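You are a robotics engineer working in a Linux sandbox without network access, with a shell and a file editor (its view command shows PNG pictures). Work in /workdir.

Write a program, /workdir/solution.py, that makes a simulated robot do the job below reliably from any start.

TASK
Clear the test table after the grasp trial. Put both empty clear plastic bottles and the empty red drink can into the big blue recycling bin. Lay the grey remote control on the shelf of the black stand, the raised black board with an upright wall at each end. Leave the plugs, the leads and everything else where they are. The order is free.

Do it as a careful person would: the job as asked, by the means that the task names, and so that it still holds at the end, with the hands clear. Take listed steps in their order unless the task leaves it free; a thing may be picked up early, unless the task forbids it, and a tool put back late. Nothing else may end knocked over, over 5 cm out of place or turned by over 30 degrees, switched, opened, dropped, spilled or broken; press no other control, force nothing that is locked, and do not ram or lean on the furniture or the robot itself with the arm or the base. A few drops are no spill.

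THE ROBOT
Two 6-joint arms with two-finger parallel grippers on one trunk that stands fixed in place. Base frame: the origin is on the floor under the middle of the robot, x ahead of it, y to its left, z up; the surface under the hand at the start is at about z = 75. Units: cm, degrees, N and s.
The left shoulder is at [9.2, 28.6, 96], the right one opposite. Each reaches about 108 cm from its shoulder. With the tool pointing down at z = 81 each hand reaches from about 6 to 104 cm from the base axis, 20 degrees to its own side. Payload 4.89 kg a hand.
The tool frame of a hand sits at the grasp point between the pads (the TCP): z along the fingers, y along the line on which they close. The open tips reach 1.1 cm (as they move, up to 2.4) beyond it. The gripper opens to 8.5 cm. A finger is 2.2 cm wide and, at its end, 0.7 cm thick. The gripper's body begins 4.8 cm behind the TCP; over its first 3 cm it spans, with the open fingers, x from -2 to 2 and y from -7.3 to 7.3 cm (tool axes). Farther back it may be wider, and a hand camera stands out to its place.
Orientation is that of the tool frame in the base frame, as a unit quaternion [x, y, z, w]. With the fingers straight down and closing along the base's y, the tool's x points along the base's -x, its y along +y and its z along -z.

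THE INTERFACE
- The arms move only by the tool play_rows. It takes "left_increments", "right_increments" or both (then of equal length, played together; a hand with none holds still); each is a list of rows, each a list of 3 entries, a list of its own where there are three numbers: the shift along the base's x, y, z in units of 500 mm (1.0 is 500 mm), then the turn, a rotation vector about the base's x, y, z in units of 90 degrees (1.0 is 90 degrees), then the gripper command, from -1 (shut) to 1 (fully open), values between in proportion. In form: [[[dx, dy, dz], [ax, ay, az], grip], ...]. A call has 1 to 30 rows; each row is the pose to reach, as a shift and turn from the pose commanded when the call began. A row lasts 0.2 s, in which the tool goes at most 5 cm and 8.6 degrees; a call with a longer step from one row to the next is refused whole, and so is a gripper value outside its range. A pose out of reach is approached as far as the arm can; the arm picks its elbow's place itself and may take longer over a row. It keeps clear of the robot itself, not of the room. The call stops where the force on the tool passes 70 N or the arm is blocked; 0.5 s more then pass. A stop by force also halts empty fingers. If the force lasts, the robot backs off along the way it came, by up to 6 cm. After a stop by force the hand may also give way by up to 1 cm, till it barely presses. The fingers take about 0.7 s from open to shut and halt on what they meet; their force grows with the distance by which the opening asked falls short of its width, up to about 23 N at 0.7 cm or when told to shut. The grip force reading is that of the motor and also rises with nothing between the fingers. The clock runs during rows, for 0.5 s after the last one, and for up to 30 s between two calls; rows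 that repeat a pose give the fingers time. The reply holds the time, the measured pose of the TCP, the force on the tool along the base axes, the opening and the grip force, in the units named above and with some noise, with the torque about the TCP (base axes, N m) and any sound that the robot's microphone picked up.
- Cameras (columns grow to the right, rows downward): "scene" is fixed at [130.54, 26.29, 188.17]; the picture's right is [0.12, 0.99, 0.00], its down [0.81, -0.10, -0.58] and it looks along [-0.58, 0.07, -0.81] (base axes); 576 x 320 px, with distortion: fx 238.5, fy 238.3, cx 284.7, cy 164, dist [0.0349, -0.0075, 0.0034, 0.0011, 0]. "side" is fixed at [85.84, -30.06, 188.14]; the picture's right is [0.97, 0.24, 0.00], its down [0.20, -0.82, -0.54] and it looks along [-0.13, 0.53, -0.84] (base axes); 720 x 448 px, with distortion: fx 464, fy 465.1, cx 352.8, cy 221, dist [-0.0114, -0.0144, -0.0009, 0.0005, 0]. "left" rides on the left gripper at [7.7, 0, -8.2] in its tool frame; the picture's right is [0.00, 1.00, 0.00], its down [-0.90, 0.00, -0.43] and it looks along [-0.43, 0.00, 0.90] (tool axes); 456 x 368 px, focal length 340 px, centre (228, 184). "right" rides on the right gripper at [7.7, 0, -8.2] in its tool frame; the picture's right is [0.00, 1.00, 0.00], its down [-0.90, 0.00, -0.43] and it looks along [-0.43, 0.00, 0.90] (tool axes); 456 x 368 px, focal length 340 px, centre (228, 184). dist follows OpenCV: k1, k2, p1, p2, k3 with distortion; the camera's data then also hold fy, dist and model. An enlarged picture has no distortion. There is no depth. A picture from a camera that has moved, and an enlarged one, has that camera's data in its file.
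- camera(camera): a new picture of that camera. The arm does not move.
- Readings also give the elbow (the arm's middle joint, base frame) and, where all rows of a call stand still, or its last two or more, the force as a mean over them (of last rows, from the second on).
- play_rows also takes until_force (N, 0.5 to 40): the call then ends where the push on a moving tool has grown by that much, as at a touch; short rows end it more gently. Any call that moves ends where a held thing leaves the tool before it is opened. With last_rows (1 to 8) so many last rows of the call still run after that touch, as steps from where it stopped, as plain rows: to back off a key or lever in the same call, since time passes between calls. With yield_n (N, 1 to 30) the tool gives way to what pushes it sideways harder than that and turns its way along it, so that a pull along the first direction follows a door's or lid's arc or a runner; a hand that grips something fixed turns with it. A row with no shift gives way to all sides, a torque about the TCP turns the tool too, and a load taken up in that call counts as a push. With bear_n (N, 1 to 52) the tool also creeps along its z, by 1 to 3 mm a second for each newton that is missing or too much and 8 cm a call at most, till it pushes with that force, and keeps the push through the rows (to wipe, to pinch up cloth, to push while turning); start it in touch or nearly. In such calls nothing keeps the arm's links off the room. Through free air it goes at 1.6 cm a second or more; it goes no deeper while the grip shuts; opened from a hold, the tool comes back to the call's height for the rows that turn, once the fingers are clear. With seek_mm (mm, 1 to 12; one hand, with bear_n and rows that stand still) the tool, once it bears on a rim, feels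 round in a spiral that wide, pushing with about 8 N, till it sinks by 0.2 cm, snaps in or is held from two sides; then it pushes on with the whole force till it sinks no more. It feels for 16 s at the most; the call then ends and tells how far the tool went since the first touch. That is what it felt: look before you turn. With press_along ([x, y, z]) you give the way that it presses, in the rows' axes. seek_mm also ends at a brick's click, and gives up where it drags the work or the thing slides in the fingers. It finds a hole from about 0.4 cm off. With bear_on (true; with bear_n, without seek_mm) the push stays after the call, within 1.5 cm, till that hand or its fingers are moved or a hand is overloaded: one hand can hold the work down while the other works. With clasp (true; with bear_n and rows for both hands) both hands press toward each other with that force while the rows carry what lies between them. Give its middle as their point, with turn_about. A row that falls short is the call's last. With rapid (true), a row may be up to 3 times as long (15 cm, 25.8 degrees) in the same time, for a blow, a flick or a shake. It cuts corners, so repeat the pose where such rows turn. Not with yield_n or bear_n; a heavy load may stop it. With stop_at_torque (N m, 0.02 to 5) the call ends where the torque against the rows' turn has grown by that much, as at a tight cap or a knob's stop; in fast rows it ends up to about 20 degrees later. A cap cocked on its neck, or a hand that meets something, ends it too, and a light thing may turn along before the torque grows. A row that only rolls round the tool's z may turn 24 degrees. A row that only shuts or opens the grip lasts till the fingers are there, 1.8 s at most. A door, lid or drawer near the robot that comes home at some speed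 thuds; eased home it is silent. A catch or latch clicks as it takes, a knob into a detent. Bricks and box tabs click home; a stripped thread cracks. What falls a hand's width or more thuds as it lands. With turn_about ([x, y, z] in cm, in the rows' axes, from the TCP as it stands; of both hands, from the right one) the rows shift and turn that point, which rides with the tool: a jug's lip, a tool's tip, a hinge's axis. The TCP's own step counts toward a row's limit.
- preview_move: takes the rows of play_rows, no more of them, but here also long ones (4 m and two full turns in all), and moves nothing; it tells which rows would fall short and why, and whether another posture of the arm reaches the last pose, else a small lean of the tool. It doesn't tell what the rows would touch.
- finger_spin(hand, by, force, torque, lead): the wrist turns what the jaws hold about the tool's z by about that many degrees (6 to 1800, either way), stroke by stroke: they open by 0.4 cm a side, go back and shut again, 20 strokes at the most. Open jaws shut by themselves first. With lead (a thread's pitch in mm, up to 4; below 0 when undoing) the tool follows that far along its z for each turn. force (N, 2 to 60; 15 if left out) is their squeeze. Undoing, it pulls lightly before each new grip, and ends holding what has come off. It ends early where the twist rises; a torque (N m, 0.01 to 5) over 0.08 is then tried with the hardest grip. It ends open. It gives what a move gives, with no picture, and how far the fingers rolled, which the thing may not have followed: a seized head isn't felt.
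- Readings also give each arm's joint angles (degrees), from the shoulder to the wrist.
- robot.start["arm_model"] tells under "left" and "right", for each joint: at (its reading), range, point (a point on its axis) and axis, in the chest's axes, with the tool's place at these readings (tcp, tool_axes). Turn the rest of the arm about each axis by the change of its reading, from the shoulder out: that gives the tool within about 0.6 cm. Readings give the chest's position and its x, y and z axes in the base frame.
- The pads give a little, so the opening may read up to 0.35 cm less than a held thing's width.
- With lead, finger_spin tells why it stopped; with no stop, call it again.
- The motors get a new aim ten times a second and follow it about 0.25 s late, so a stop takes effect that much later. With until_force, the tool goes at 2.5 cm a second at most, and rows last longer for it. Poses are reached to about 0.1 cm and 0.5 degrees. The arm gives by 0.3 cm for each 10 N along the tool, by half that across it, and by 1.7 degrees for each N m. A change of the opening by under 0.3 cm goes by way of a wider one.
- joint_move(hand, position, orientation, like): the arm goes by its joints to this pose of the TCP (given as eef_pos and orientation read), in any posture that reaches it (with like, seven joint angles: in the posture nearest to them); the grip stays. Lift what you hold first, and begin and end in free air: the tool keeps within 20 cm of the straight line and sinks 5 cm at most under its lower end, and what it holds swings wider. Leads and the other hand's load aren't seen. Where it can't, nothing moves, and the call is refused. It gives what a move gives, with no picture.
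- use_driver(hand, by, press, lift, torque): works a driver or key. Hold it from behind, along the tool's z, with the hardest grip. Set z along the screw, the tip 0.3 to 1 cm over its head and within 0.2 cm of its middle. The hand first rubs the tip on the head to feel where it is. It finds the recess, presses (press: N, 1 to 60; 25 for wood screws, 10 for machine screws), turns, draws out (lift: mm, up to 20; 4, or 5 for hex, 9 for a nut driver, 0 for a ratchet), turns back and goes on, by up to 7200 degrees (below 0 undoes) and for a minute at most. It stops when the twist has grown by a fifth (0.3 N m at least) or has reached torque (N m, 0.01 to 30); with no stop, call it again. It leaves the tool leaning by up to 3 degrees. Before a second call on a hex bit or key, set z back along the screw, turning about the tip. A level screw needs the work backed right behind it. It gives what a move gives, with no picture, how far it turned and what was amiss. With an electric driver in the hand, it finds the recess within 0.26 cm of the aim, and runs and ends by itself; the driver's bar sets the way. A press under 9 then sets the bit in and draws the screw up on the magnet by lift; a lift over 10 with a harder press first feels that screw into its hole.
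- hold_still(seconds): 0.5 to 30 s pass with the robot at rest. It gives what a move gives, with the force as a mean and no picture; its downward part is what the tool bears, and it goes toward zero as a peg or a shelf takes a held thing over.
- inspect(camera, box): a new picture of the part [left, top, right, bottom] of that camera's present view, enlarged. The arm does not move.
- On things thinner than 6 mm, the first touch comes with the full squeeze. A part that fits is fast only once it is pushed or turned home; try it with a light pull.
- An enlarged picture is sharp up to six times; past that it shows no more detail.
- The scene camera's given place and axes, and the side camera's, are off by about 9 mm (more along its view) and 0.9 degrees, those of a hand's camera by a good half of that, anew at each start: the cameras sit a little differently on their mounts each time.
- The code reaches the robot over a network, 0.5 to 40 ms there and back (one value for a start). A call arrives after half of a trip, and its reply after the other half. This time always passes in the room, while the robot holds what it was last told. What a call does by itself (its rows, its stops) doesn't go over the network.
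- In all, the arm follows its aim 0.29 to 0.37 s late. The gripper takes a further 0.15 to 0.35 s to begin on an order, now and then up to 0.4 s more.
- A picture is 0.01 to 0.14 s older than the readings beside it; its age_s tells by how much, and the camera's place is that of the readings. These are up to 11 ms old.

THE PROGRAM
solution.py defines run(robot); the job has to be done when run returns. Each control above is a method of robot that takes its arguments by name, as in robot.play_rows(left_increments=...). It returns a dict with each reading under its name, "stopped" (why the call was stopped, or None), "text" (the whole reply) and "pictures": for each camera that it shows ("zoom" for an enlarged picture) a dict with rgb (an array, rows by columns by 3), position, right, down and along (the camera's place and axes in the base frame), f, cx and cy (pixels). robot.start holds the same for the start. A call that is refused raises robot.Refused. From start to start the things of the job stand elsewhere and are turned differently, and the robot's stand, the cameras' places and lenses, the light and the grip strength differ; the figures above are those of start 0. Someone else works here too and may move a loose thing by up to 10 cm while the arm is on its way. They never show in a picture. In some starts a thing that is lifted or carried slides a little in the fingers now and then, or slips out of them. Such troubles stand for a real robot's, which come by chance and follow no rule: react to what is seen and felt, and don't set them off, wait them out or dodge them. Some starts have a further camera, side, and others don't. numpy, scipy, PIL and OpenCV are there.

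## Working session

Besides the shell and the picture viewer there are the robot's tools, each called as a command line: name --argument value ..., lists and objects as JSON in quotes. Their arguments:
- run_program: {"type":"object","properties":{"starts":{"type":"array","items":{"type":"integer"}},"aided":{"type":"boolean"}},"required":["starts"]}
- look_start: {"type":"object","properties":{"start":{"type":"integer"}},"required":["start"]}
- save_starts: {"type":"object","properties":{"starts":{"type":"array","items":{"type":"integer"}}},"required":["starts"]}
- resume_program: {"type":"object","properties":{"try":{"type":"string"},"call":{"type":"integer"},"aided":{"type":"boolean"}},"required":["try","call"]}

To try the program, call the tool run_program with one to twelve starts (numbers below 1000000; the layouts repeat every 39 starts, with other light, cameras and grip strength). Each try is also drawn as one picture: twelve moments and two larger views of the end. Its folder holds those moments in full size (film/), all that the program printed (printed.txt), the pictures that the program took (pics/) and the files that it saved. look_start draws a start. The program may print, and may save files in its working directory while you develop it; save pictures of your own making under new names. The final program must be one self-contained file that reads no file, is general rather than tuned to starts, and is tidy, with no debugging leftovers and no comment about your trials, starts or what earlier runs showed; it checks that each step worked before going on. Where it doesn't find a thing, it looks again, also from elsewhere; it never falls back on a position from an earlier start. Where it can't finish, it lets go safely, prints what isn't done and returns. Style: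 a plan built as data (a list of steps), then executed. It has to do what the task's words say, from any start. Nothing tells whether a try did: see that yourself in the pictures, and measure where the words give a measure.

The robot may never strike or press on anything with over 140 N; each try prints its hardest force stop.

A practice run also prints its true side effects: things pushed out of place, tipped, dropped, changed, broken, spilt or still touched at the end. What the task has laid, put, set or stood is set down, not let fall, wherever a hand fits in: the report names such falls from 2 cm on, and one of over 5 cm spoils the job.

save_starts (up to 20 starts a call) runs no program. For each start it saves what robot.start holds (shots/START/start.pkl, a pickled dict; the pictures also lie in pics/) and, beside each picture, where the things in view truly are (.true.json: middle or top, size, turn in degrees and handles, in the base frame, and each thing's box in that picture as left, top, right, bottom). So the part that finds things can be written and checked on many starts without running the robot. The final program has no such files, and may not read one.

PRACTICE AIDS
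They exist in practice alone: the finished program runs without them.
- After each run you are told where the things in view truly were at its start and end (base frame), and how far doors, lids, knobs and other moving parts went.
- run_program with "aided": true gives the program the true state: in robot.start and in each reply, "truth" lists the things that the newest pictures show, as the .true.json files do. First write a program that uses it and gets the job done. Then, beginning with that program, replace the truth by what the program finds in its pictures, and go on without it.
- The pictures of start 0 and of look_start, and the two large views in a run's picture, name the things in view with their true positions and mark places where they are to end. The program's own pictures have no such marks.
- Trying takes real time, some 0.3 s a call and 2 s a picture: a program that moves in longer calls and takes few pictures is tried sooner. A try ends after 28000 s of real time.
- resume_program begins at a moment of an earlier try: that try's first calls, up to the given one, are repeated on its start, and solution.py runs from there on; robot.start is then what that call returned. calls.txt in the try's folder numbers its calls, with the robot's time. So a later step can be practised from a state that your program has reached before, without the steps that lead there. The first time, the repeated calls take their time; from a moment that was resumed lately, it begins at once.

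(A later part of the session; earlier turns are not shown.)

```bash
cd /workdir && cat src/e_view.py src/f_find.py src/g_eyes.py
```

```text
# ---------------------------------------------------------------- pictures

def ramp(value, low, high):
    return np.clip((value - low) / (high - low), 0, 1)


def white_of(rgb):
    """The colour of the table, which is the brightest large surface in a picture."""
    pixels = rgb[::3, ::3].reshape(-1, 3).astype(np.float32)
    brightness = pixels.mean(1)
    top = np.percentile(brightness, 92)
    bright = pixels[(brightness > 0.7 * top) & (brightness <= top) & (pixels.max(1) < 252)]
    return np.median(bright / bright.mean(1, keepdims=True), 0) * top


def disc(size):
    return cv2.getStructuringElement(cv2.MORPH_ELLIPSE, [int(size) | 1] * 2)


def colour_maps(rgb, white, scale):
    """How much each pixel looks like the things that matter. scale: pixels in a cm."""
    colours = (cv2.GaussianBlur(rgb.astype(np.float32), (0, 0), 0.7) + 4) / white
    r, g, b = np.moveaxis(colours, -1, 0)
    high, low = colours.max(-1), colours.min(-1)
    plain = ramp(1 - low / high, 0.3, 0.2)
    lit = cv2.morphologyEx(high, cv2.MORPH_CLOSE, np.ones([int(7.5 * scale) | 1] * 2, np.uint8))
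    unlit = cv2.morphologyEx(high, cv2.MORPH_OPEN, np.ones([int(12 * scale) | 1] * 2, np.uint8))
    return {
        "shade": -np.log(low),
        "dark": ramp(high, 0.9, 0.2),
        "black": ramp(high, 0.7, 0.45),
        "grey": plain * ramp(high / lit, 0.86, 0.74) * ramp(high, 0.25, 0.33),
        "pale": plain * ramp(high / unlit, 1.3, 1.7),
        "blue": ramp(1 - np.maximum(r, g) / b, 0.08, 0.2) * ramp(high, 0.1, 0.16),
        "label": ramp(1 - r / np.minimum(g, b), 0.06, 0.2) * ramp(g / b, 0.6, 0.72) * ramp(high, 0.3, 0.4),
        "red": ramp(1 - np.maximum(g, b) / r, 0.06, 0.2) * ramp((g - b) / np.maximum(r - b, 0.01), 0.55, 0.4) * ramp(high, 0.12, 0.18),
    }


class View:
    """A picture with its camera's pose. Pixels that are covered up count as unknown."""

    def __init__(self, picture, white, mount=np.eye(4)):
        self.pose = frame(picture["position"], unit(np.array(picture["right"])), unit(np.array(picture["along"]))) @ mount
        self.eye, self.focal = self.pose[:3, 3], picture["f"]
        self.centre = np.array([picture["cx"], picture["cy"]]) - 0.5
        self.scale = self.focal / np.clip(self.depth(self.point_at(self.centre, TABLE + 3)), 15, 250)
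        self.maps = colour_maps(picture["rgb"], white, self.scale)

    def depth(self, points):
        return np.maximum((points - self.eye) @ self.pose[:3, 2], 1)

    def project(self, points):
        return self.centre + self.focal * (points - self.eye) @ self.pose[:3, :2] / self.depth(points)[..., None]

    def point_at(self, pixel, height):
        """Where the ray through this pixel passes this height."""
        ray = self.pose[:3, :3] @ np.r_[pixel - self.centre, self.focal]
        return self.eye + ray * (height - self.eye[2]) / min(ray[2], -1e-3)

    def sample(self, colour, pixels):
        pixels = pixels.astype(np.float32)
        values = cv2.remap(self.maps[colour], pixels.reshape(1, -1, 2), None, cv2.INTER_LINEAR, borderValue=np.nan)
        return values.reshape(pixels.shape[:-1])

    def hull(self, points):
        """The closed outline of a convex set of points."""
        corners = cv2.convexHull(self.project(points).astype(np.float32))[:, 0]
        return np.vstack([corners, corners[:1]])

    def cover(self, solids):
        """Marks what lies behind these convex sets of points as unknown."""
        mask = np.zeros(self.maps["shade"].shape, np.uint8)
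        for points in solids:
            if self.depth(points).min() > 1:
                cv2.fillConvexPoly(mask, np.round(self.hull(points)).astype(np.int32), 1)
        for values in self.maps.values():
            values[mask > 0] = np.nan

    def contrast(self, outline, colour, full, gaps):
        """For points all along an outline: how much more of the colour lies inside than outside."""
        lengths = np.r_[0, np.cumsum(np.linalg.norm(np.diff(outline, axis=0), axis=1))]
        stations = np.linspace(0, lengths[-1], 161)
        line = np.stack([np.interp(stations, lengths, outline[:, i]) for i in (0, 1)], 1)
        outward = unit(np.diff(line, axis=0))[:, ::-1] * (1, -1) * np.sign(cv2.contourArea(outline.astype(np.float32), True))
        steps = np.multiply.outer(np.outer((-1, 1), gaps), outward)
        inside, outside = self.sample(colour, (line[1:] + line[:-1]) / 2 + steps)
        return np.clip((inside - outside) / full, -1, 1)


def solid(outline, sides=32):
    """Points on the surface that an outline of (x, radius) pairs sweeps around the x axis."""
    around = level(np.arange(sides) * 360 / sides)[:, [2, 0, 1]]
    return np.concatenate([x * X + radius * around for x, radius in outline])


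# The edge of an open finger's pad as its hand's camera sees it: x, y and z in the tool frame.
PAD_EDGE = np.array([(1.0, 4.85, 0.93), (1.0, 4.25, 0.93), (0.7, 4.25, 1.1), (-0.7, 4.25, 1.1), (-0.98, 4.25, 0.98),
                     (-1.1, 4.25, 0.7), (-1.1, 4.25, -0.8)])


def search_simplex(score, start, steps):
    """The values near start with the best score."""
    simplex = start + np.vstack([np.zeros(len(start)), np.diag(steps)])
    options = {"initial_simplex": simplex, "xatol": 0.02, "fatol": 0.002, "maxfev": 200}
    return minimize(lambda values: -score(values), start, method="Nelder-Mead", options=options).x


def find_mount(pictures, white):
    """How a hand's camera is shifted on its mount, judged by where its pictures show the open fingers."""
    camera = dict(pictures[0], position=CAMERA[:3, 3], right=CAMERA[:3, 0], along=CAMERA[:3, 2])
    view = View(dict(camera, rgb=np.max([picture["rgb"] for picture in pictures], 0)), white)

    def score(shift, gaps):
        outlines = [view.project(PAD_EDGE * mirror - shift) for mirror in HANDS.values()]
        return np.nan_to_num([view.contrast(outline, "dark", 0.8, gaps) for outline in outlines]).mean()

    shifts = grid(*[np.arange(-1.2, 1.3, 0.3)] * 3).T
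    shift = max(shifts, key=partial(score, gaps=(4, 8, 12)))
    for gaps in ((2, 4, 8), (1, 2)):
        shift = search_simplex(partial(score, gaps=gaps), shift, [0.1] * 3)
    return shifted(np.eye(4), shift @ CAMERA[:3, :3]), score(shift, (2, 3))


# ---------------------------------------------------------------- finding things in pictures

SOLIDS = {
    "bottle": solid(OUTLINES["bottle"][:5], 24),
    "can": solid(OUTLINES["can"], 24),
    "remote": np.array([(x, side * y, z) for x, y in OUTLINES["remote"] for side in (-1, 1) for z in (-0.6, 0.75)]),
    "bin": solid([(0, BIN_FOOT), (BIN_HEIGHT - 0.8, BIN_RIM), (BIN_HEIGHT, BIN_RIM - 0.1)], 48),
}
# The coloured part of a wall, as (x, radius) pairs. The bottles' labels sit at two heights; a can may be either way up.
BANDS = {
    "bottle": np.array([[(-0.85, 3.15), (3.2, 3.15)], [(0.45, 3.15), (4.55, 3.15)]]),
    "can": np.array([[(-4.3, 3.2), (4.5, 3.2), (5.4, 2.8)], [(-5.4, 2.8), (-4.5, 3.2), (4.3, 3.2)]]),
}
COLOURS = {"bottle": "label", "can": "red", "remote": "grey", "bin": "blue"}
PATCH_AREAS = {"bottle": (3, 70), "can": (10, 200), "remote": (30, 300)}  # square cm
WIDE, NARROW = (0.4, 0.9, 1.6), (0.1, 0.25, 0.5)  # cm to either side of an outline at which colours are compared


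def band_outline(view, pose, band):
    """The outline of the visible side of a band."""
    _, y, z = (view.eye - pose[:3, 3]) @ pose[:3, :3]
    spread = np.arccos(min(band[:, 1].max() / np.hypot(y, z), 0.99))
    around = level(np.degrees(np.arctan2(z, y) + np.linspace(-spread, spread, 13)))[:, [2, 0, 1]]
    arcs = np.array([x * X + radius * around for x, radius in band])
    return view.project(place_points(pose, np.vstack([arcs[0], arcs[1:-1, -1], arcs[-1, ::-1], arcs[-2::-1, 0]])))


def cues(view, kind, band, pose, gaps):
    """The contrast along a thing's outlines, in its own colour and in shade."""
    gaps = np.maximum(np.multiply(gaps, view.focal / view.depth(pose[:3, 3])), 1)
    hull = view.hull(place_points(pose, SOLIDS[kind]))
    if kind == "remote":  # darker than the table, lighter than the shelf and the leads
        shade = view.contrast(hull, "shade", 0.35 if pose[2, 3] < TABLE + SHELF_HEIGHT else -0.35, gaps)
        return [np.maximum(shade, -0.85 * shade)]
    if kind == "bin":
        return [view.contrast(hull, "blue", 1, gaps)]
    shade = view.contrast(hull, "shade", 0.2, gaps)
    return [view.contrast(band_outline(view, pose, band), COLOURS[kind], 1, gaps), abs(shade) if kind == "can" else shade]


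def agreement(views, kind, band, pose, gaps):
    return sum(np.nansum(cue) / cue.size for view in views for cue in cues(view, kind, band, pose, gaps))


def moved(pose, values):
    """The pose shifted by x and y and, given a third value, turned about the vertical."""
    turn = turned(6 * values[2] * Z) if len(values) > 2 else np.eye(4)
    return shifted(turn @ shifted(pose, -pose[:3, 3]), pose[:3, 3] + (values[0], values[1], 0))


def slide(score, pose, free):
    """Slides (and, with three free values, turns) a pose to where score(pose, gaps) is best."""
    for gaps, step in ((WIDE, 0.8), (NARROW, 0.2)):
        pose = moved(pose, search_simplex(lambda values: score(moved(pose, values), gaps), np.zeros(free), [step] * free))
    return pose


@dataclass
class Sighting:
    thing: Thing
    quality: float  # how well the pictures bear out its colour and its shape together, from 0 to 1
    cue: float      # the better of the two
    seen: float     # the share of the outlines that is in view


def fit(views, thing):
    """The best Sighting close to this pose of the thing."""
    sightings = []
    for band in BANDS.get(thing.kind, [None]):
        pose = slide(partial(agreement, views, thing.kind, band), thing.pose, 2 if thing.standing else 3)
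        values = np.concatenate([cues(view, thing.kind, band, pose, (0.25, 0.6)) for view in views], 1)
        seen = np.isfinite(values).mean((1, 2))
        borne_out = np.maximum(np.nan_to_num(values).mean((1, 2)), 0) / np.maximum(seen, 0.5 / len(views))
        sightings.append(Sighting(Thing(thing.kind, pose), borne_out[0] * borne_out[-1], borne_out.max(), seen.mean()))
    return max(sightings, key=lambda sighting: sighting.quality)


def still_there(view, thing):
    """Whether a view from very near shows the thing where it was measured."""
    sighting = fit([view], thing)
    along, *across = (sighting.thing.middle - thing.middle) @ thing.pose[:3, :3]
    unmoved = abs(along) < 2.2 and np.hypot(*across) < 1 and sighting.thing.axis @ thing.axis > 0.98
    return unmoved and sighting.cue > 0.6 * min(sighting.seen, 0.5)


def top_shade(view, remote, reach):
    """The shade of the remote's upper side, so far from its middle toward each end, with a pixel for each mm."""
    x, y = np.meshgrid(np.arange(0.05 - reach, reach, 0.1), np.arange(-1.75, 1.8, 0.1))
    points = np.stack([x, y], -1) @ remote.pose[:3, :2].T + remote.middle + REMOTE_THICKNESS / 2 * Z
    return view.sample("shade", view.project(points))


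def mottled(view, sighting):
    """Whether what seems to be the remote is too uneven in shade for that."""
    return sighting.thing.kind == "remote" and sighting.seen > 0.5 and np.nanstd(top_shade(view, sighting.thing, 7.5)) > 0.25


def shows_buttons(view, remote):
    """The remote's face has buttons on both sides of its middle; its back is blank on one side at least."""
    shade = top_shade(view, remote, 4)
    detail = cv2.GaussianBlur(shade, (0, 0), 1) - cv2.GaussianBlur(shade, (0, 0), 3)
    return not any(half.std() < 0.02 for half in np.hsplit(detail, 2))


def patches(view, kind, floor):
    """The middles of the patches of this colour that are about as large as on a thing of this kind."""
    mask = (view.maps["pale" if kind == "remote" and floor > TABLE else COLOURS[kind]] > 0.5).astype(np.uint8)
    mask = cv2.morphologyEx(mask, cv2.MORPH_CLOSE, disc(view.scale * (0.5 if kind == "remote" else 1.2)))
    if kind == "remote":
        mask = cv2.morphologyEx(mask, cv2.MORPH_OPEN, disc(view.scale * 1.8))  # parts it from the leads
    _, _, stats, middles = cv2.connectedComponentsWithStats(mask)
    for pixels, middle in zip(stats[1:, cv2.CC_STAT_AREA], middles[1:]):
        if PATCH_AREAS[kind][0] < pixels * (view.depth(view.point_at(middle, floor + 3)) / view.focal) ** 2 < PATCH_AREAS[kind][1]:
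            yield middle


def guesses(view, kind, pixel, floor):
    """The ways in which a thing may lie or stand on this floor, with its colour at this pixel."""
    band = BANDS[kind].mean(0) if kind in BANDS else None
    along, radius = (band[:, 0].mean(), OUTLINES[kind][:, 1].max()) if kind in BANDS else (0, REMOTE_THICKNESS / 2)
    point = view.point_at(pixel, floor + radius)
    lying = [frame(point - (along + slid) * axis, axis, Z) for axis in level(np.arange(0, 360, 15.0)) for slid in (-1.2, 0, 1.2)]
    poses = [max(lying, key=lambda pose: agreement([view], kind, band, pose, WIDE))]
    if kind == "bottle":
        poses.append(frame(poses[0][:3] @ (2 * along, 0, 0, 1), -poses[0][:3, 0], Z))
    if kind in BANDS:
        point = view.point_at(pixel, floor + OUTLINES[kind][-1, 0] + along)
        poses.append(frame(point + 2.5 * unit((point - view.eye) * (1, 1, 0)) - along * Z, Z, X))
    return [Thing(kind, pose) for pose in poses]


def has_room(world, thing):
    """Whether the thing can be at this place: over the table and not within the furniture."""
    furniture = World(world.stand, leeway=0 if thing.kind == "remote" else world.leeway)  # only the others roll into clutter
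    return world.on_table(thing.middle) and furniture.distance(thing.middle[None]) > BALLS[thing.kind][0, 3] - 1.1


def sight_things(view, world, kinds):
    """The best Sighting for each patch of colour that may be a thing on the table or on the shelf."""
    for kind, floor in itertools.product(kinds, (TABLE, TABLE + SHELF_HEIGHT)):
        for pixel in patches(view, kind, floor):
            over_shelf = world.over_shelf(view.point_at(pixel, TABLE + SHELF_HEIGHT + 1), 0)
            if over_shelf == (floor > TABLE) and world.on_table(view.point_at(pixel, floor + 3)):
                sightings = [fit([view], thing) for thing in guesses(view, kind, pixel, floor)]
                sightings = [s for s in sightings if has_room(world, s.thing) and not mottled(view, s)]
                if sightings:
                    yield max(sightings, key=lambda sighting: sighting.quality)


def bin_at(spot):
    return Thing("bin", frame(np.r_[spot, TABLE], Z, X))


def sight_bin(views):
    """The best Sighting of the bin, begun from the largest blue patch in each view."""
    sightings = []
    for view in views:
        _, _, stats, middles = cv2.connectedComponentsWithStats((view.maps["blue"] > 0.5).astype(np.uint8))
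        for pixel in middles[1:][np.argsort(-stats[1:, cv2.CC_STAT_AREA])[:1]]:
            spots = view.point_at(pixel, TABLE + 0.6 * BIN_HEIGHT)[:2] + grid(*[np.arange(-12, 13, 2)] * 2).T
            spot = max(spots, key=lambda spot: agreement([view], "bin", None, bin_at(spot).pose, (1, 2, 3)))
            sightings.append(fit([view], bin_at(spot)))
    return max(sightings, key=lambda sighting: sighting.quality * sighting.seen, default=None)


def stray_in_bin(view, spot):
    """The place of the largest patch in the bin that is neither the bin's own blue nor covered up, or None."""
    inside = np.zeros(view.maps["blue"].shape, np.uint8)
    opening = np.r_[spot, TABLE + BIN_HEIGHT] + (BIN_RIM - 2) * level(np.arange(0, 360, 10.0))
    cv2.fillConvexPoly(inside, np.round(view.hull(opening)).astype(np.int32), 1)
    mask = cv2.morphologyEx(inside * (view.maps["blue"] < 0.7), cv2.MORPH_OPEN, disc(view.scale))
    _, _, stats, middles = cv2.connectedComponentsWithStats(mask)
    areas = stats[1:, cv2.CC_STAT_AREA] / view.scale ** 2
    if areas.max(initial=0) < 10:
        return None
    offset = view.point_at(middles[1 + areas.argmax()], TABLE + 6)[:2] - spot
    return spot + offset * min(1, 5 / np.linalg.norm(offset))


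def stand_faces():
    """The stand's black faces, each as its normal and a grid of points from corner to corner."""
    end, side, outer = SHELF_LENGTH / 2, SHELF_WIDTH / 2, SHELF_LENGTH / 2 + WALL_THICKNESS
    boxes = [(-X, (-outer, -side, 0), (-outer, side, WALL_HEIGHT)), (X, (-end, -side, SHELF_HEIGHT), (-end, side, WALL_HEIGHT)),
             (Z, (-end, -side, SHELF_HEIGHT), (end, side, SHELF_HEIGHT)), (Y, (-outer, side, 0), (outer, side, SHELF_HEIGHT)),
             (-X, (end, -side, SHELF_HEIGHT), (end, side, WALL_HEIGHT))]
    return [(normal, grid(*[np.unique(np.linspace(a, b, 7)) for a, b in zip(low, high)]).T) for normal, low, high in boxes]


STAND_FACES = stand_faces()


def stand_agreement(views, pose, gaps):
    """How well a stand at this pose explains the black in the views and its edges."""
    total = 0
    for view, (normal, points) in itertools.product(views, STAND_FACES):
        points = place_points(pose, points)
        if (view.eye - points[0]) @ pose[:3, :3] @ normal > 5 and view.depth(points).min() > 5:
            scale, outline = view.focal / view.depth(points).mean(), view.hull(points)
            edges = np.nan_to_num(view.contrast(outline, "black", 1, np.maximum(np.multiply(gaps, scale), 1))).mean()
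            inside = view.project(0.85 * points + 0.15 * points.mean(0))
            white = np.nansum(1 - view.sample("black", inside)) / len(inside)
            total += (edges - white) * cv2.arcLength(outline, False) / scale / 100
    return total


def rough_stand(views):
    """The pose anywhere on the table that suits the stand best."""
    poses = frame(grid(np.arange(76, 120, 4), np.arange(-80, 90, 4), [TABLE]).T, X, Z)
    pose = max(poses, key=lambda pose: stand_agreement(views, pose, (2, 4, 6)))
    return moved(pose, search_simplex(lambda v: stand_agreement(views, moved(pose, v), (1, 2, 3)), np.zeros(3), [2, 2, 0.5]))


def fit_stand(views, rough):
    """The stand's pose near a rough one, and how well it suits the views. It counts as turned only where that is plain."""
    score = partial(stand_agreement, views)
    poses = frame(rough[:3, 3] + grid(np.arange(-7.5, 8, 1.5), np.arange(-7.5, 8, 1.5), [0]).T, X, Z)
    square = slide(score, max(poses, key=partial(score, gaps=(1, 2, 3))), 2)
    askew = slide(score, square, 3)
    pose = askew if score(askew, NARROW) > 1.25 * score(square, NARROW) else square
    return pose, score(pose, WIDE) / len(views)


# ---------------------------------------------------------------- the cameras

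CORNERS = unit(grid(*[(-1, 0, 1)] * 3).T)
FINGER = np.array([(x, y, z) for x in (-1.25, 1.25) for y, z in ((-0.1, 0.15), (0.9, 0.15), (-0.1, -5), (3.4, -5))])


def around(centres, radii):
    """For each ball, points that enclose it."""
    return centres[:, None] + (radii[:, None, None] + 1) * CORNERS


def shell(thing):
    """Points that enclose a thing."""
    balls = BALLS[thing.kind]
    return around(place_points(thing.pose, balls[:, :3]), balls[:, 3]).reshape(-1, 3)


class Eyes:
    """Takes pictures and turns them into Views in which the robot itself is covered up."""

    def __init__(self, robot, body):
        self.robot, self.body = robot, body
        self.albums = {hand: [robot.start["pictures"][hand]] for hand in HANDS}
        self.whites = {"scene": white_of(robot.start["pictures"]["scene"]["rgb"])}
        self.mounts, self.calibrated = {}, set()

    def calibrate(self, hand, picture):
        """Learns the camera's white and its mount from one more picture of the open fingers."""
        album = self.albums[hand]
        album.append(picture)
        self.whites[hand] = white_of(np.vstack([picture["rgb"] for picture in album]))
        self.mounts[hand], quality = find_mount(album, self.whites[hand])
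        if len(album) > 2 and quality > 0.88 or len(album) > 15:
            self.calibrated.add(hand)

    def robot_parts(self, but=None):
        parts = []
        for hand in HANDS:
            parts += list(around(*arm_balls(hand, self.body.joints(hand))[:2]))
            if hand != but:
                balls = hand_balls(self.body.opening(hand))
                parts += list(around(place_points(self.body.pose(hand), balls[:, :3]), balls[:, 3]))
        return parts

    def from_hand(self, hand):
        picture = self.robot.camera(camera=hand)["pictures"][hand]
        if hand not in self.calibrated and self.body.opening(hand) > FULL_OPENING - 0.15:
            self.calibrate(hand, picture)
        view = View(picture, self.whites[hand], self.mounts[hand])
        finger = FINGER + (0, self.body.opening(hand) / 2, tip_reach(self.body.opening(hand)))
        fingers = [place_points(self.body.pose(hand), finger * mirror) for mirror in HANDS.values()]
        view.cover(fingers + self.robot_parts(but=hand))
        return view

    def from_afar(self, point=None, radius=32):
        """The scene camera's view, all of it or enlarged around a point."""
        scene = self.robot.start["pictures"]["scene"]
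        size = np.array(scene["rgb"].shape[1::-1])
        box = np.r_[0, 0, size]
        if point is not None:
            x, y, depth = np.array([scene["right"], scene["down"], scene["along"]]) @ (point - scene["position"])
            half = np.minimum(radius * scene["f"] / depth / size[1], 0.5) * size
            middle = np.clip((scene["cx"], scene["cy"]) + scene["f"] * np.array([x, y]) / depth, half, size - half)
            box = np.r_[middle - half, middle + half]
        picture = self.robot.inspect(camera="scene", box=np.round(box).astype(int).tolist())["pictures"]["zoom"]
        view = View(picture, self.whites["scene"])
        view.cover(self.robot_parts())
        return view
```

```bash
cd /workdir && cat src/h_work.py src/i_plan.py
```

```text
# ---------------------------------------------------------------- the work

WANTED = {"can": 1, "bottle": 2, "remote": 1}
CONVINCING = {"bottle": 0.26, "can": 0.3, "remote": 0.32, "bin": 0.15}  # the quality of a Sighting that is believed
SQUEEZE = {"bottle": 11, "can": 9, "remote": 16}  # N; empty bottles and cans are easily crushed
LOOKOUTS = PARKED + np.array([(0, 0, 0, 0, 0, 0), (0, 0, 0, 0, 20, 0), (0, 0, 0, 0, -20, 0), (-30, 10, 0, 20, 0, 0)])
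OVER_NEAR_TABLE = PARKED + np.array([(0, 0, 0, -22, 0, 0), (0, 0, 0, -16, -18, 0), (18, 0, 0, -20, 0, 0), (0, 0, 0, -24, -32, 0)])
# The points to look at, measured from the foot of the stand's middle.
VANTAGE_POINTS = np.array([(-14, -44, 0), (-40, 10, 0), (-64, 22, 0), (-62, -12, 0), (8, -40, 0), (-38, -22, 0), (-56, -50, 0),
                           (-62, -88, 0), (0, 0, 25), (-60, 56, 0), (-22, 28, 0), (10, 28, 0)], float)
OVER_THINGS, OVER_BIN = TABLE + 13, TABLE + BIN_HEIGHT + 2


def believed(sighting):
    return sighting is not None and sighting.quality > CONVINCING[sighting.thing.kind] and sighting.seen > 0.6


class Worker:
    """Looks, plans and acts, and checks what came of it."""

    def __init__(self, robot):
        self.body, self.world = Body(robot), World(floor=OVER_BIN)
        self.eyes = Eyes(robot, self.body)
        self.rng = np.random.default_rng(0)
        self.bin_home = None     # where the bin belongs
        self.scene_error = None  # of the bin's place as the scene camera sees it
        self.loads = {}          # for the hand that holds a thing, that thing's balls
        self.last_seen = None    # where to begin looking for a thing that is gone
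        self.doubted = None      # where a thing last seemed to have been moved from
        self.look_alikes = []

    # -- getting about

    def clearance(self, hand, joints):
        self.world.joints = {name: self.body.joints(name) for name in HANDS}
        return self.world.clearance(hand, joints, self.body.opening(hand), self.loads.get(hand))

    def at_rest(self):
        """The room as it is when the idle arm has been parked."""
        return replace(self.world, joints=dict.fromkeys(HANDS, PARKED))

    def travel(self, hand, joints):
        if np.abs(joints - self.body.joints(hand)).max() < 1:
            return
        path = find_path(self.body.joints(hand), joints, partial(self.clearance, hand), self.rng)
        if not path:
            raise Trouble("there is no free way")
        stopped = self.body.follow(hand, path)
        if by_slip(stopped) and (hand not in self.loads or self.body.holds(hand)):
            self.travel(hand, joints)
        elif stopped:
            raise Trouble(stopped)

    def park(self, hand):
        if np.abs(PARKED - self.body.joints(hand)).max() > 3:
            self.travel(hand, PARKED)

    def go_to(self, hand, pose):
        self.park(other(hand))
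        self.travel(hand, solve_joints(hand, pose))

    # -- looking

    def look_at(self, point, distance, tilt, avoid):
        """A view of the point by a free hand, unlike those to avoid, to which it is added. None where there is none."""
        postures = {hand: self.body.joints(hand) for hand in HANDS if hand not in self.loads}
        found = plan_view(self.at_rest(), postures, point, distance, tilt, avoid)
        if not found:
            return None
        hand, pose = found
        avoid.append(pose @ CAMERA)
        try:
            self.go_to(hand, pose)
        except Trouble:
            return None
        self.body.set_grip(hand, FULL_OPENING)
        return self.eyes.from_hand(hand)

    def missing(self):
        return [kind for kind, count in WANTED.items() if sum(t.kind == kind for t in self.world.things) < count]

    def waiting(self, kind):
        """The things of this kind that are not yet in their place, the most promising first."""
        things = [t for t in self.world.things if t.kind == kind and not self.world.in_place(t)]
        return sorted(things, key=lambda t: (t.setbacks, t.middle[0]))

    def sightings(self, view, kinds, known):
        """The believed Sightings outside the bin that are none of the known things, the best first."""
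        view.cover(map(shell, known))
        sightings = [s for s in sight_things(view, self.world, kinds) if believed(s) and not self.world.in_bin(s.thing)]
        return sorted(sightings, key=lambda sighting: -sighting.quality)

    def notice(self, view):
        """Adds the missing things that this view shows."""
        for sighting in self.sightings(view, self.missing(), self.world.things + self.look_alikes):
            thing = sighting.thing
            if thing.kind in self.missing() and all(np.linalg.norm(t.middle - thing.middle) > 4.5 for t in self.world.things):
                self.world.things.append(thing)

    def search(self, kinds):
        """Looks the table over from two sides, and into the bin, until a thing of these kinds is missing no more."""
        points = list(place_points(self.world.stand, VANTAGE_POINTS))
        if self.last_seen is not None:
            points = sorted([np.r_[self.last_seen[:2], TABLE], *points], key=lambda p: np.linalg.norm(p - self.last_seen))
        stations = [(point, []) for point in points]
        self.world.floor = OVER_THINGS
        try:
            for tilt, leeway in ((24, 0), (36, 10)):
                self.world.leeway = leeway
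                for point, avoid in stations:
                    if not set(kinds) & set(self.missing()):
                        return
                    view = self.look_at(point, 52, tilt, avoid)
                    if view:
                        self.notice(view)
                self.look_alikes = []
                self.look_for_stray(kinds)
        finally:
            self.world.floor, self.world.leeway = TABLE, 0

    def look_for_stray(self, kinds):
        """Adds a bottle or the can that slipped out of the fingers and is seen to have fallen into the bin."""
        kinds = [kind for kind in kinds if kind in self.missing() and kind != "remote"]
        if kinds and self.last_seen is not None and np.linalg.norm(self.last_seen[:2] - self.world.bin) < 2 * BIN_RIM:
            spot = self.new_in_bin(self.world.things)
            if spot is not None:
                self.world.things.append(Thing(kinds[0], frame(np.r_[spot, BIN_FLOOR + OUTLINES[kinds[0]][-1, 0]], Z, X)))

    def examine(self, thing):
        """Measures the thing's pose from close by, and forgets the thing when it is not there."""
        others, avoid = self.world.without(thing).things, []
        for _ in range(3):
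            view = self.look_at(thing.middle, 32, 36 if thing.standing else 0, avoid)
            if not view:
                continue
            sightings = self.sightings(view, [thing.kind], others) + [fit([view], thing)]
            sightings = [s for s in sightings if believed(s) and np.linalg.norm(s.thing.middle - thing.middle) < 16]
            if sightings:
                seen = max(sightings, key=lambda sighting: sighting.quality).thing
                centred = np.linalg.norm(seen.middle - thing.middle) < 3.8
                thing.pose, avoid = seen.pose, []
                if centred:
                    if thing.kind == "remote":
                        thing.pose = frame(thing.middle, thing.axis, Z if shows_buttons(view, thing) else -Z)
                    return
        self.world = self.world.without(thing)
        self.look_alikes.append(thing)
        raise Trouble(f"the {thing.kind} is not where it was seen")

    def measure_bin(self, guess=None, carried=False):
        """Measures the bin's place from above and returns the view. Where someone else has put it, it belongs."""
        before, avoid = self.world.bin, []
        if guess is not None:
            self.world = self.world.with_bin_at(guess)
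        for distance in (42, 42, 55, 55):
            view = self.look_at(np.r_[self.world.bin, TABLE + BIN_HEIGHT], distance, 0, avoid)
            sighting = view and sight_bin([view])
            if believed(sighting):
                self.world = self.world.with_bin_at(sighting.thing.middle[:2])
                if self.bin_home is not None and not carried and np.linalg.norm(self.world.bin - before) > 3:
                    self.bin_home = self.bin_home + self.world.bin - before
                return view
        self.world = self.world.with_bin_at(before)
        raise Trouble("the bin is not to be seen")

    def new_in_bin(self, known):
        """Where the bin is seen to hold something besides the known things, or None."""
        before, view = self.world.bin, self.measure_bin()
        view.cover(shell(thing) + np.r_[self.world.bin - before, 0] for thing in known)
        return stray_in_bin(view, self.world.bin)

    def bin_from_afar(self):
        """Where the scene camera sees the bin, or None."""
        sighting = sight_bin([self.eyes.from_afar(np.r_[self.world.bin, TABLE + BIN_HEIGHT / 2])])
        return sighting.thing.middle[:2] if sighting and sighting.cue > 0.3 else None

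    def follow_bin(self):
        """Measures the bin anew if it seems to have been moved, and tells whether it did."""
        spot = self.bin_from_afar()
        if spot is None or self.scene_error is None or np.linalg.norm(spot - self.scene_error - self.world.bin) < 2.5:
            return False
        self.measure_bin(guess=spot - self.scene_error)
        return True

    # -- handling

    def go_in(self, reach, thing):
        """Goes to the hover pose, makes sure that the thing is still there and goes on to the goal."""
        try:
            self.body.set_grip(reach.hand, reach.opening)
            self.go_to(reach.hand, reach.hover)
            false_alarm = self.doubted is not None and np.linalg.norm(self.doubted - thing.middle) < 1
            there = false_alarm or still_there(self.eyes.from_hand(reach.hand), thing)
            if there and self.body.glide(reach.hand, reach.goal, step=0.5, until_force=4):
                self.body.glide(reach.hand, reach.hover)
                raise Trouble("the hand met something on its way in")
        except Trouble:
            self.world.shunned.append(reach)
            raise
        if not there:
            self.doubted = thing.middle
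            raise Trouble(f"the {thing.kind} seems to have been moved")

    def take(self, thing, grasp, reach):
        hand = reach.hand
        self.go_in(reach, thing)
        if not self.body.squeeze(hand, grasp.width, SQUEEZE[thing.kind]):
            self.world.shunned.append(reach)
            self.body.set_grip(hand, reach.opening)
            self.body.glide(hand, reach.hover)
            raise Trouble(f"the fingers missed the {thing.kind}")
        self.world = self.world.without(thing)
        self.loads[hand] = load_of(thing.kind, grasp.held)
        self.body.glide(hand, shifted(reach.goal, 1.5 * Z), step=0.6)
        self.body.glide(hand, reach.hover, step=1.5)

    def check_hold(self, hand, kind):
        if not self.body.holds(hand):
            self.loads, self.last_seen = {}, self.body.pose(hand)[:3, 3]
            raise Trouble(f"the {kind} slipped out of the fingers")

    def carry(self, kind, transfer):
        """Brings the held thing to where it touches down: at its place or, failing that, where it was taken."""
        hand, reach, held, tried = transfer.place.hand, transfer.place, transfer.grasp.held, []
        for attempt in range(8):
            self.check_hold(hand, kind)
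            if attempt:
                reach = attempt < 6 and transfer.destination(self.at_rest(), hand, kind, held, transfer.grasp.width, tried=tried)
                reach = reach or transfer.pick
            try:
                self.go_to(hand, reach.hover)
                if attempt < 2 and transfer.destination is reach_into_bin and self.follow_bin():
                    continue
            except Trouble:
                self.check_hold(hand, kind)
                self.world.shunned.append(reach)
                continue
            self.check_hold(hand, kind)
            short = self.lower(kind, reach)
            if self.body.holds(hand) and (short < 2.5 or len(tried) > 2):
                return reach
            tried.append((reach.goal @ held)[:3, 3])
            self.body.glide(hand, reach.hover)
        raise Trouble(f"there is no place for the {kind}")

    def lower(self, kind, reach):
        """Lowers the held thing until it touches. Returns how far short of the goal that was."""
        hand = reach.hand
        if not self.body.glide(hand, shifted(reach.goal, 1.5 * Z), step=0.5, until_force=4):
            self.body.glide(hand, shifted(reach.goal, -0.8 * Z), step=0.15, until_force=2.5)
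        askew = kind == "remote" and self.body.pose(hand)[2, 3] > reach.goal[2, 3] + 0.6
        if askew and self.body.holds(hand):
            self.body.glide(hand, reach.goal, step=0.3, until_force=8)
        return self.body.pose(hand)[2, 3] - reach.goal[2, 3]

    def release(self, hand, opening, way_out):
        self.body.set_grip(hand, opening)
        self.loads = {}
        start = self.body.pose(hand)
        self.body.glide(hand, shifted(start, 4 * unit(way_out)), step=1)
        self.body.glide(hand, shifted(start, way_out), step=2)

    def set_down(self, kind, transfer):
        """Brings the held thing to its place and looks at what came of it."""
        reach = self.carry(kind, transfer)
        placed = Thing(kind, reach.goal @ transfer.grasp.held)
        self.world.things.append(placed)
        self.last_seen = placed.middle
        self.release(reach.hand, reach.opening, (reach.hover - self.body.pose(reach.hand))[:3, 3])
        if self.world.in_bin(placed):
            if self.new_in_bin(self.world.things[:-1]) is None:
                self.world.things.pop()
                raise Trouble(f"the {kind} is not to be seen in the bin")
        elif self.world.in_place(placed):
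            self.examine(placed)

    def shift(self, thing, transfer):
        self.take(thing, transfer.grasp, transfer.pick)
        self.set_down(thing.kind, transfer)

    def take_over(self, offer, reach, grasp):
        """Offers the held remote and closes the other hand on it. Tells whether that worked."""
        try:
            self.go_to(offer.hand, offer.goal)
            self.body.set_grip(reach.hand, reach.opening)
            self.travel(reach.hand, solve_joints(reach.hand, reach.hover))
        except Trouble:
            return False
        arrived = self.body.holds(offer.hand) and not self.body.glide(reach.hand, reach.goal, step=0.5, until_force=4)
        if arrived and self.body.squeeze(reach.hand, grasp.width, SQUEEZE["remote"]):
            return True
        self.body.set_grip(reach.hand, reach.opening)
        self.body.glide(reach.hand, reach.hover)
        return False

    def turn_over(self, remote, handover):
        offer, onward = handover.offer, handover.onward
        self.take(remote, handover.grasp, handover.pick)
        if not self.take_over(offer, onward.pick, onward.grasp):
            self.set_down("remote", Transfer(handover.grasp, handover.pick, handover.pick, reach_onto_shelf))
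            self.world.shunned.append(handover.pick)
            raise Trouble("the other hand missed the remote")
        self.release(offer.hand, offer.opening, (offer.hover - offer.goal)[:3, 3])
        self.loads[onward.pick.hand] = load_of("remote", onward.grasp.held)
        self.set_down("remote", replace(onward, pick=onward.place))

    def swing(self, remote, swing):
        hand = swing.pick.hand
        self.go_in(swing.pick, remote)
        self.body.glide(hand, shifted(swing.pick.goal, swing.stroke), step=0.5, until_force=10)
        self.body.glide(hand, shifted(self.body.pose(hand), -0.08 * swing.stroke), step=1)
        self.body.glide(hand, shifted(self.body.pose(hand), 6 * Z))
        remote.pose = swing.outcome

    def move_bin(self, spot, reach):
        """Pinches the bin's rim and carries it just above the table."""
        hand = reach.hand
        self.go_in(reach, bin_at(self.world.bin))
        self.body.set_grip(hand, 0)
        self.body.glide(hand, shifted(reach.goal, 0.6 * Z), step=0.3)
        for corner in bin_route(self.world.bin, spot)[1:]:
            if self.body.glide(hand, shifted(reach.goal, np.r_[corner - self.world.bin, 0.6]), step=0.5, until_force=10):
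                break
        self.body.glide(hand, shifted(self.body.pose(hand), -0.6 * Z), step=0.3)
        self.world = self.world.with_bin_at(self.world.bin + (self.body.pose(hand) - reach.goal)[:2, 3])
        self.release(hand, reach.opening, 7 * Z)
        self.measure_bin(carried=True)

    def let_go(self):
        """Sets whatever is still held down on what is under it."""
        for hand in list(self.loads):
            start = self.body.pose(hand)
            self.body.glide(hand, shifted(start, (TABLE - start[2, 3]) * Z), step=0.5, until_force=3)
            self.last_seen = self.body.pose(hand)[:3, 3]
            self.release(hand, min(self.body.opening(hand) + 2, FULL_OPENING), start[:3, 3] - self.last_seen + 2 * Z)

    def advance(self, thing):
        """One move toward bringing the thing to its place."""
        self.last_seen, self.world.leeway = thing.middle, thing.leeway
        self.follow_bin()
        self.examine(thing)
        if self.world.in_place(thing):
            return
        move = plan_job(self.at_rest(), thing)
        if isinstance(move, Swing):
            self.swing(thing, move)
        elif isinstance(move, Handover):
            self.turn_over(thing, move)
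        elif move:
            self.shift(thing, move)
        else:
            self.measure_bin()
            spot = find_bin_spot(self.at_rest(), thing, self.bin_home)
            if spot is None:
                self.world.shunned = []
                thing.leeway += 4
                raise Trouble(f"the {thing.kind} is out of reach")
            self.move_bin(spot, plan_bin_move(self.at_rest(), spot))

    # -- the steps of the plan

    def calibrate(self):
        self.stand_clear()
        for hand in HANDS:
            for posture in OVER_NEAR_TABLE:
                if hand not in self.eyes.calibrated:
                    self.travel(hand, posture)
                    self.eyes.from_hand(hand)
            self.park(hand)

    def overviews(self):
        """Wide views of the table, time after time from other postures."""
        for posture in LOOKOUTS:
            for hand in HANDS:
                self.travel(hand, posture)
            yield [self.eyes.from_hand(hand) for hand in HANDS] + [self.eyes.from_afar()]

    def find_bin(self):
        for views in self.overviews():
            sighting = sight_bin(views)
            if sighting and sighting.cue > 0.3:
                self.world.bin = sighting.thing.middle[:2]
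                from_afar = self.bin_from_afar()
                self.measure_bin()
                self.bin_home, self.world.floor = self.world.bin, OVER_THINGS
                self.scene_error = None if from_afar is None else from_afar - self.world.bin
                return
        raise Trouble("the bin is not to be seen")

    def find_stand(self):
        for views in self.overviews():
            rough, avoid = rough_stand(views), []
            shelf = place_points(rough, np.array([(-12, 0, SHELF_HEIGHT)]))[0]
            close = [view for view in (self.look_at(shelf, 55, 30, avoid) for _ in range(2)) if view]
            pose, quality = fit_stand(close + views[:2], rough)
            if quality > 0.2:
                self.world.stand = pose
                return
        raise Trouble("the stand is not to be seen")

    def find_things(self):
        self.search(WANTED)
        if self.missing():
            raise Trouble("not seen: " + ", ".join(self.missing()))

    def deliver(self, kind, count):
        """Works until so many things of this kind are in their place."""
        self.world.shunned = []
        for thing in self.world.things:
            thing.setbacks = 0
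        for _ in range(24):
            if sum(t.kind == kind and self.world.in_place(t) for t in self.world.things) >= count:
                return
            if not self.waiting(kind):
                self.search([kind])
                if kind in self.missing() and not self.waiting(kind):
                    raise Trouble(f"the {kind} is not to be seen")
                continue
            thing = self.waiting(kind)[0]
            try:
                self.advance(thing)
            except Trouble as trouble:
                print(f"{trouble}; trying again")
                self.let_go()
                thing.setbacks += 1
                if all(t.setbacks >= 6 for t in self.waiting(kind) + [thing]):
                    raise
        raise Trouble("too many attempts")

    def restore_bin(self):
        for _ in range(6):
            if np.linalg.norm(self.world.bin - self.bin_home) < 2.5:
                return
            try:
                self.measure_bin()
                way_back = plan_bin_return(self.at_rest(), self.bin_home)
                if way_back:
                    self.move_bin(*way_back)
            except Trouble as trouble:
                print(f"{trouble}; trying again")
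        raise Trouble("the bin cannot be brought back")

    def stand_clear(self):
        for hand in sorted(HANDS, key=lambda hand: -self.body.pose(hand)[2, 3]):
            self.park(hand)


# ---------------------------------------------------------------- the plan

@dataclass
class Step:
    aim: str
    action: callable
    essential: bool = False  # the later steps cannot do without it


PLAN = [
    Step("calibrate the hand cameras", Worker.calibrate, essential=True),
    Step("find the recycling bin", Worker.find_bin, essential=True),
    Step("find the black stand", Worker.find_stand, essential=True),
    Step("find the bottles, the can and the remote", Worker.find_things),
    Step("put the can into the bin", partial(Worker.deliver, kind="can", count=1)),
    Step("put one bottle into the bin", partial(Worker.deliver, kind="bottle", count=1)),
    Step("put the other bottle into the bin", partial(Worker.deliver, kind="bottle", count=2)),
    Step("lay the remote on the shelf", partial(Worker.deliver, kind="remote", count=1)),
    Step("leave the bin where it belongs", Worker.restore_bin),
    Step("bring the hands clear", Worker.stand_clear),
]


def execute(worker, steps):
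    """Carries the steps out. Returns those that are not done, each with the reason."""
    undone = []
    for i, step in enumerate(steps):
        try:
            step.action(worker)
        except Trouble as trouble:
            undone.append((step, trouble))
            if step.essential:
                return undone + [(later, "not begun") for later in steps[i + 1:]]
    return undone


def run(robot):
    worker, steps = Worker(robot), PLAN
    for _ in range(3):
        undone = execute(worker, steps)
        if not undone:
            print("All is done.")
            return
        steps = PLAN[PLAN.index(undone[0][0]):]
    for step, reason in undone:
        print(f"Not done: {step.aim} ({reason})")
```

```bash
cd /workdir && cat my/z_log.py my/z_drop.py my/ed.py my/lib.py my/t3.py my/t41.py; ls runs | tail -30
```

```text
import pickle, sys
KINDS={'drink can':'can','water bottle':'bottle','remote control':'remote','recycling bin':'bin'}
LOG=[]; TRUE={}
class Spy:
    def __init__(s,robot): s.r,s.start,s.Refused,s.last,s.body=robot,robot.start,robot.Refused,None,None
    def __getattr__(s,name):
        def call(**k):
            r=getattr(s.r,name)(**k)
            if name in('camera','inspect'):
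                f=sys._getframe(2); note=f.f_code.co_name; note=f.f_back.f_code.co_name if note=='look_at' else note
                LOG.append(dict(cam=k['camera'] if name=='camera' else 'zoom',note=note,reply=r,readings={a:b for a,b in W[0].body.readings.items() if a not in('pictures','truth')}))
                for kind in set(KINDS.values()):
                    t=[t for t in r.get('truth',[]) if KINDS.get(t['name'])==kind]
                    if t: TRUE[kind]=t
            return r
        return call
W=[]
def yaw_of(t): return np.degrees(np.arctan2(t.axis[1],t.axis[0]))
def vs(t):
    s=f"{t.kind}{t.middle.round(1).tolist()}{'S' if t.standing else int(yaw_of(t))}".replace(' ','')
    if t.kind not in TRUE: return s
    u=min(TRUE[t.kind],key=lambda u:np.linalg.norm(u['centre'][:2]-t.middle[:2]))
    a=0 if t.standing else (yaw_of(t)-u['yaw']+(0 if t.kind=='remote' else 90)+180)%360-180
    if t.kind!='bottle': a=(a+90)%180-90
    return s+f" err {np.linalg.norm(u['centre'][:2]-t.middle[:2]):.1f} {a:.0f}d t{u['tilt']}"
import builtins,re
TRACE=open('trace.txt','w')
def say(*a,loud=False):
    line=' '.join(map(str,(f"{W[0].body.readings['time_s']:.0f} p{len(LOG)}",*a))); TRACE.write(line+'\n'); TRACE.flush()
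    big=[float(x) for x in re.findall(r'err ([\d.]+)',line)]
    if loud or max(big,default=0)>(2 if 'search' in line else 0.7) or re.search(r'mount|MOVED|touch [2-9]|touch 1\.[5-9]|STOP(?!.*left the tool)',line): builtins.print(line[:200])
def print(*a): say(*a,loud=True)
def after(cls,name,f):
    g=getattr(cls,name) if cls else globals()[name]
    def h(*a,**k):
        r=g(*a,**k); f(r,*a); return r
    h.__name__=name
    setattr(cls,name,h) if cls else globals().__setitem__(name,h)
_init=Worker.__init__
def init(s,robot): W.append(s); _init(s,robot)
Worker.__init__=init
def desc(p):
    if not p: return 'none'
    if isinstance(p,Swing): return f'swing {p.pick.hand[0]} {p.pick.score:.1f}'
    return ('relay ' if isinstance(p.destination,partial) else 'direct ')+f"{p.pick.hand[0]} t{np.degrees(np.arccos(-p.pick.goal[2,2])):.0f} {p.pick.score:.1f} {p.place.score:.1f}"
after(Worker,'examine',lambda r,s,t:say('exam',vs(t)))
after(Worker,'search',lambda r,s,k:say('search',' | '.join(vs(t) for t in s.world.things if not s.world.in_bin(t))))
after(Worker,'measure_bin',lambda r,s,*a:say(vs(bin_at(s.world.bin))))
after(Worker,'follow_bin',lambda r,s:r and say('BIN SEEMED MOVED'))
after(Worker,'lower',lambda r,s,k,reach:(r>0.8 or r<-0.5) and say(f'touch {r:.1f}',s.body.readings[reach.hand+'_finger_force']))
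after(None,'fit_stand',lambda r,*a:say('stand',r[0][:2,3].round(1),np.degrees(r[0][1,0]).round(1),round(float(r[1]),2)))
after(None,'find_mount',lambda r,a,w:len(a)>4 and r[1]<0.88 and say('mount',len(a),round(r[1],2)))
after(Body,'play',lambda r,s,h,p:r and 'changed by' not in r and say('STOP',r[:100]))
after(Worker,'take_over',lambda r,s,o,*a:print('takeover',r,o.hand,o.goal[:3,3].round(),s.body.readings[other(o.hand)+'_finger_force'],s.body.opening(other(o.hand))))
_shift,_swing,_run=Worker.shift,Worker.swing,run
def shift(s,t,m): say(' ',desc(m)); _shift(s,t,m)
def swing(s,t,m): say(' ',desc(m)); _swing(s,t,m)
Worker.shift,Worker.swing=shift,swing
def run(robot):
    try: _run(Spy(robot))
    finally:
        [print(l) for l in W[0].body.readings['text'].split('\n') if 'hardest' in l]
        pickle.dump(LOG,open('log.pkl','wb')); pickle.dump((W[0].whites if 0 else W[0].eyes.whites,W[0].eyes.mounts),open('eyes.pkl','wb'))

import os,time
DR=np.random.default_rng(int(time.time()*1000)%2**31)
TODROP={k:1 for k in ('can','bottle','remote')}
_carry=Worker.carry; _follow=Body.follow; ARM=[None]
def carry(s,kind,t):
    if TODROP[kind]>0: TODROP[kind]-=1; ARM[0]=(kind,t.place.hand)
    return _carry(s,kind,t)
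def follow(s,hand,path):
    if not ARM[0] or ARM[0][1]!=hand: return _follow(s,hand,path)
    kind=ARM[0][0]; ARM[0]=None
    line=np.concatenate([joint_line(a,b,0.5) for a,b in zip(path,path[1:])]); ends=np.cumsum([len(joint_line(a,b,0.5)) for a,b in zip(path,path[1:])])
    i=int(DR.uniform(0.05,0.85)*len(line)); k=int((ends<=i).sum())
    _follow(s,hand,path[:k+1]+[line[i]])
    s.set_grip(hand,FULL_OPENING)
    print('DROP',kind,s.pose(hand)[:3,3].round())
    return 'the held thing left the tool'
Worker.carry,Body.follow=carry,follow
def sub(p,a,b):
    p='/workdir/src/'+[f for f in __import__('os').listdir('/workdir/src') if f.startswith(p+'_')][0]
    s=open(p).read(); assert s.count(a)==1,(p,s.count(a),a); open(p,'w').write(s.replace(a,b))
import glob,os
_src=''.join(open(f).read() for f in sorted(glob.glob('/workdir/src/[a-y]_*.py')))
open('/workdir/my/_sol.py','w').write(_src)
from _sol import *
from data import *
PARK=np.array([-50,-20,95,75,90,0.])
def tworld(s):
    st,d=load(s); w=World()
    w.stand=frame([*d['black stand shelf'][0]['top'][:2],TABLE],X,Z); w.bin=np.array(d['recycling bin'][0]['centre'][:2])
    w.things.append(Thing('can',frame(d['drink can'][0]['centre'],Z,X)))
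    for t in d['water bottle']: w.things.append(Thing('bottle',frame(t['centre'],level(t['yaw']-90.),Z)))
    t=d['remote control'][0]; w.things.append(Thing('remote',frame(t['centre'],level(t['yaw']*1.),Z)))

    return w
ARMN=['sh']*2+['upper']*10+['upout']*10+['elbow']*2+['fore']*11+['w1']*5+['w2']*4+['w3']*2
def why(w,hand,q,opening=8.5,load=None):
    if not allowed(q): return 'joints '+str(np.round(q))
    links,lr,tool=arm_balls(hand,q); balls=hand_balls(opening); names=ARMN+[f'hand{np.round(b[:3],1)}' for b in balls]
    m=np.r_[np.full(len(lr),ARM_MARGIN),np.where(balls[:,3]<1,0,HAND_MARGIN)]
    if load is not None: balls=np.vstack([balls,load]); names+=['load']*len(load); m=np.r_[m,np.zeros(len(load))]
    P=np.r_[links,place_points(tool,balls[:,:3])]; R=np.r_[lr,balls[:,3]]+m
    D={'table':P[:,2]-TABLE,'trunk':box_distance(P-TABLE*Z,TRUNK)}
    if w.bin is not None: D['bin']=bin_distance(P,w.bin)
    for i,b in enumerate(FURNITURE): D[f'furn{i}']=box_distance(place_points(np.linalg.inv(w.stand),P),b[None])
    for i,t in enumerate(w.things): D[f'{t.kind}{i}']=ball_distance(P,place_points(t.pose,BALLS[t.kind][:,:3]),BALLS[t.kind][:,3])
    L=sorted(((d-R)[2:].min(),k,names[2+(d-R)[2:].argmin()]) for k,d in D.items())
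    return f'c={w.clearance(hand,q[None],opening,load)[0]:.1f} q={np.round(q)} '+'; '.join(f'{a:.1f} {k}-{n}' for a,k,n in L[:2])
from lib import *
import time,sys
def desc(p):
    if not p: return '   --   '
    if isinstance(p,Swing): return f'swing {p.pick.hand[0]} t{np.degrees(np.arccos(-p.pick.goal[2,2])):.0f} {p.pick.score:.1f}'
    g,a,b=p.grasp,p.pick,p.place; tilt=np.degrees(np.arccos(-a.goal[2,2])); off=(np.linalg.inv(g.held))[0,3]
    return ('RELAY%s '%p.destination.keywords['spot'].round() if isinstance(p.destination,partial) else '')+f'{a.hand[0]} t{tilt:2.0f} o{off:.0f} {a.score:.1f} {b.score:.1f}'
for s in ([int(a) for a in sys.argv[1:]] or STARTS):
    w=tworld(s); out=[]; t=time.time(); todo=list(w.things); home=w.bin
    while todo and len(out)<12:
        th=todo[0]; p=plan_job(w,th)
        if not p:
            spot=find_bin_spot(w,th,home)
            if spot is not None:
                out.append(f'BIN {plan_bin_move(w,spot).hand[0]} {w.bin[1]:.0f}>{spot[1]:.0f}'); w=w.with_bin_at(spot); continue
        out.append(desc(p))
        if isinstance(p,Swing): th.pose=p.outcome; continue
        if p:
            th.pose=p.place.goal@p.grasp.held
            if isinstance(p.destination,partial): continue
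        else: w=w.without(th)
        todo.pop(0)
    if w.bin is not home: out.append('back '+str(bool(plan_bin_return(w,home))))
    print(s,' | '.join(out),round(time.time()-t),flush=True)
from lib import *
import sys
for sy,by in ((14.8,-2),(54.8,59)):
  w=World(stand=frame([96.8,sy,TABLE],X,Z),bin=np.array([33.,by]))
  for kind in ('can','bottle'):
    r=3.3; out=[]
    cases={'plate-':lambda g:((17.5+r+g,-25),90),'plate+':lambda g:((17.5+r+g,25),90),'plateS':lambda g:((17.5+r+g,-42),90),'near':lambda g:((96.8-27-r-g,sy),90),'left':lambda g:((96.8-15,sy+15+r+g),0),
           'bin':lambda g:((33+10+r+g,by),90),'binS':lambda g:((33,by-10-r-g),0),'rails':lambda g:((96.8-35,sy-71+r+g),0)}
    for name,f in cases.items():
        s=''
        for g in (0,1,2,3,5):
            (x,y),yaw=f(g); ok=0
            for a in (yaw,yaw+180):
                t=Thing(kind,frame((x,y,TABLE+r),level(float(a)),Z)); ok+=bool(plan_picks(replace(w,things=[t]),t))
            s+=str(ok)
        out.append(f'{name} {s}')
    print(sy,kind,' | '.join(out),flush=True)
018_start45
018_start47
018_start49
018_start50
018_start51
018_start52
018_start53
018_start54
018_start55
019_start52
020_start56
020_start57
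020_start58
020_start59
020_start61
020_start62
020_start63
020_start64
020_start65
020_start66
020_start67
020_start68
021_start18
021_start27
022_start1
022_start17
022_start23
022_start24
022_start27
022_start3
```

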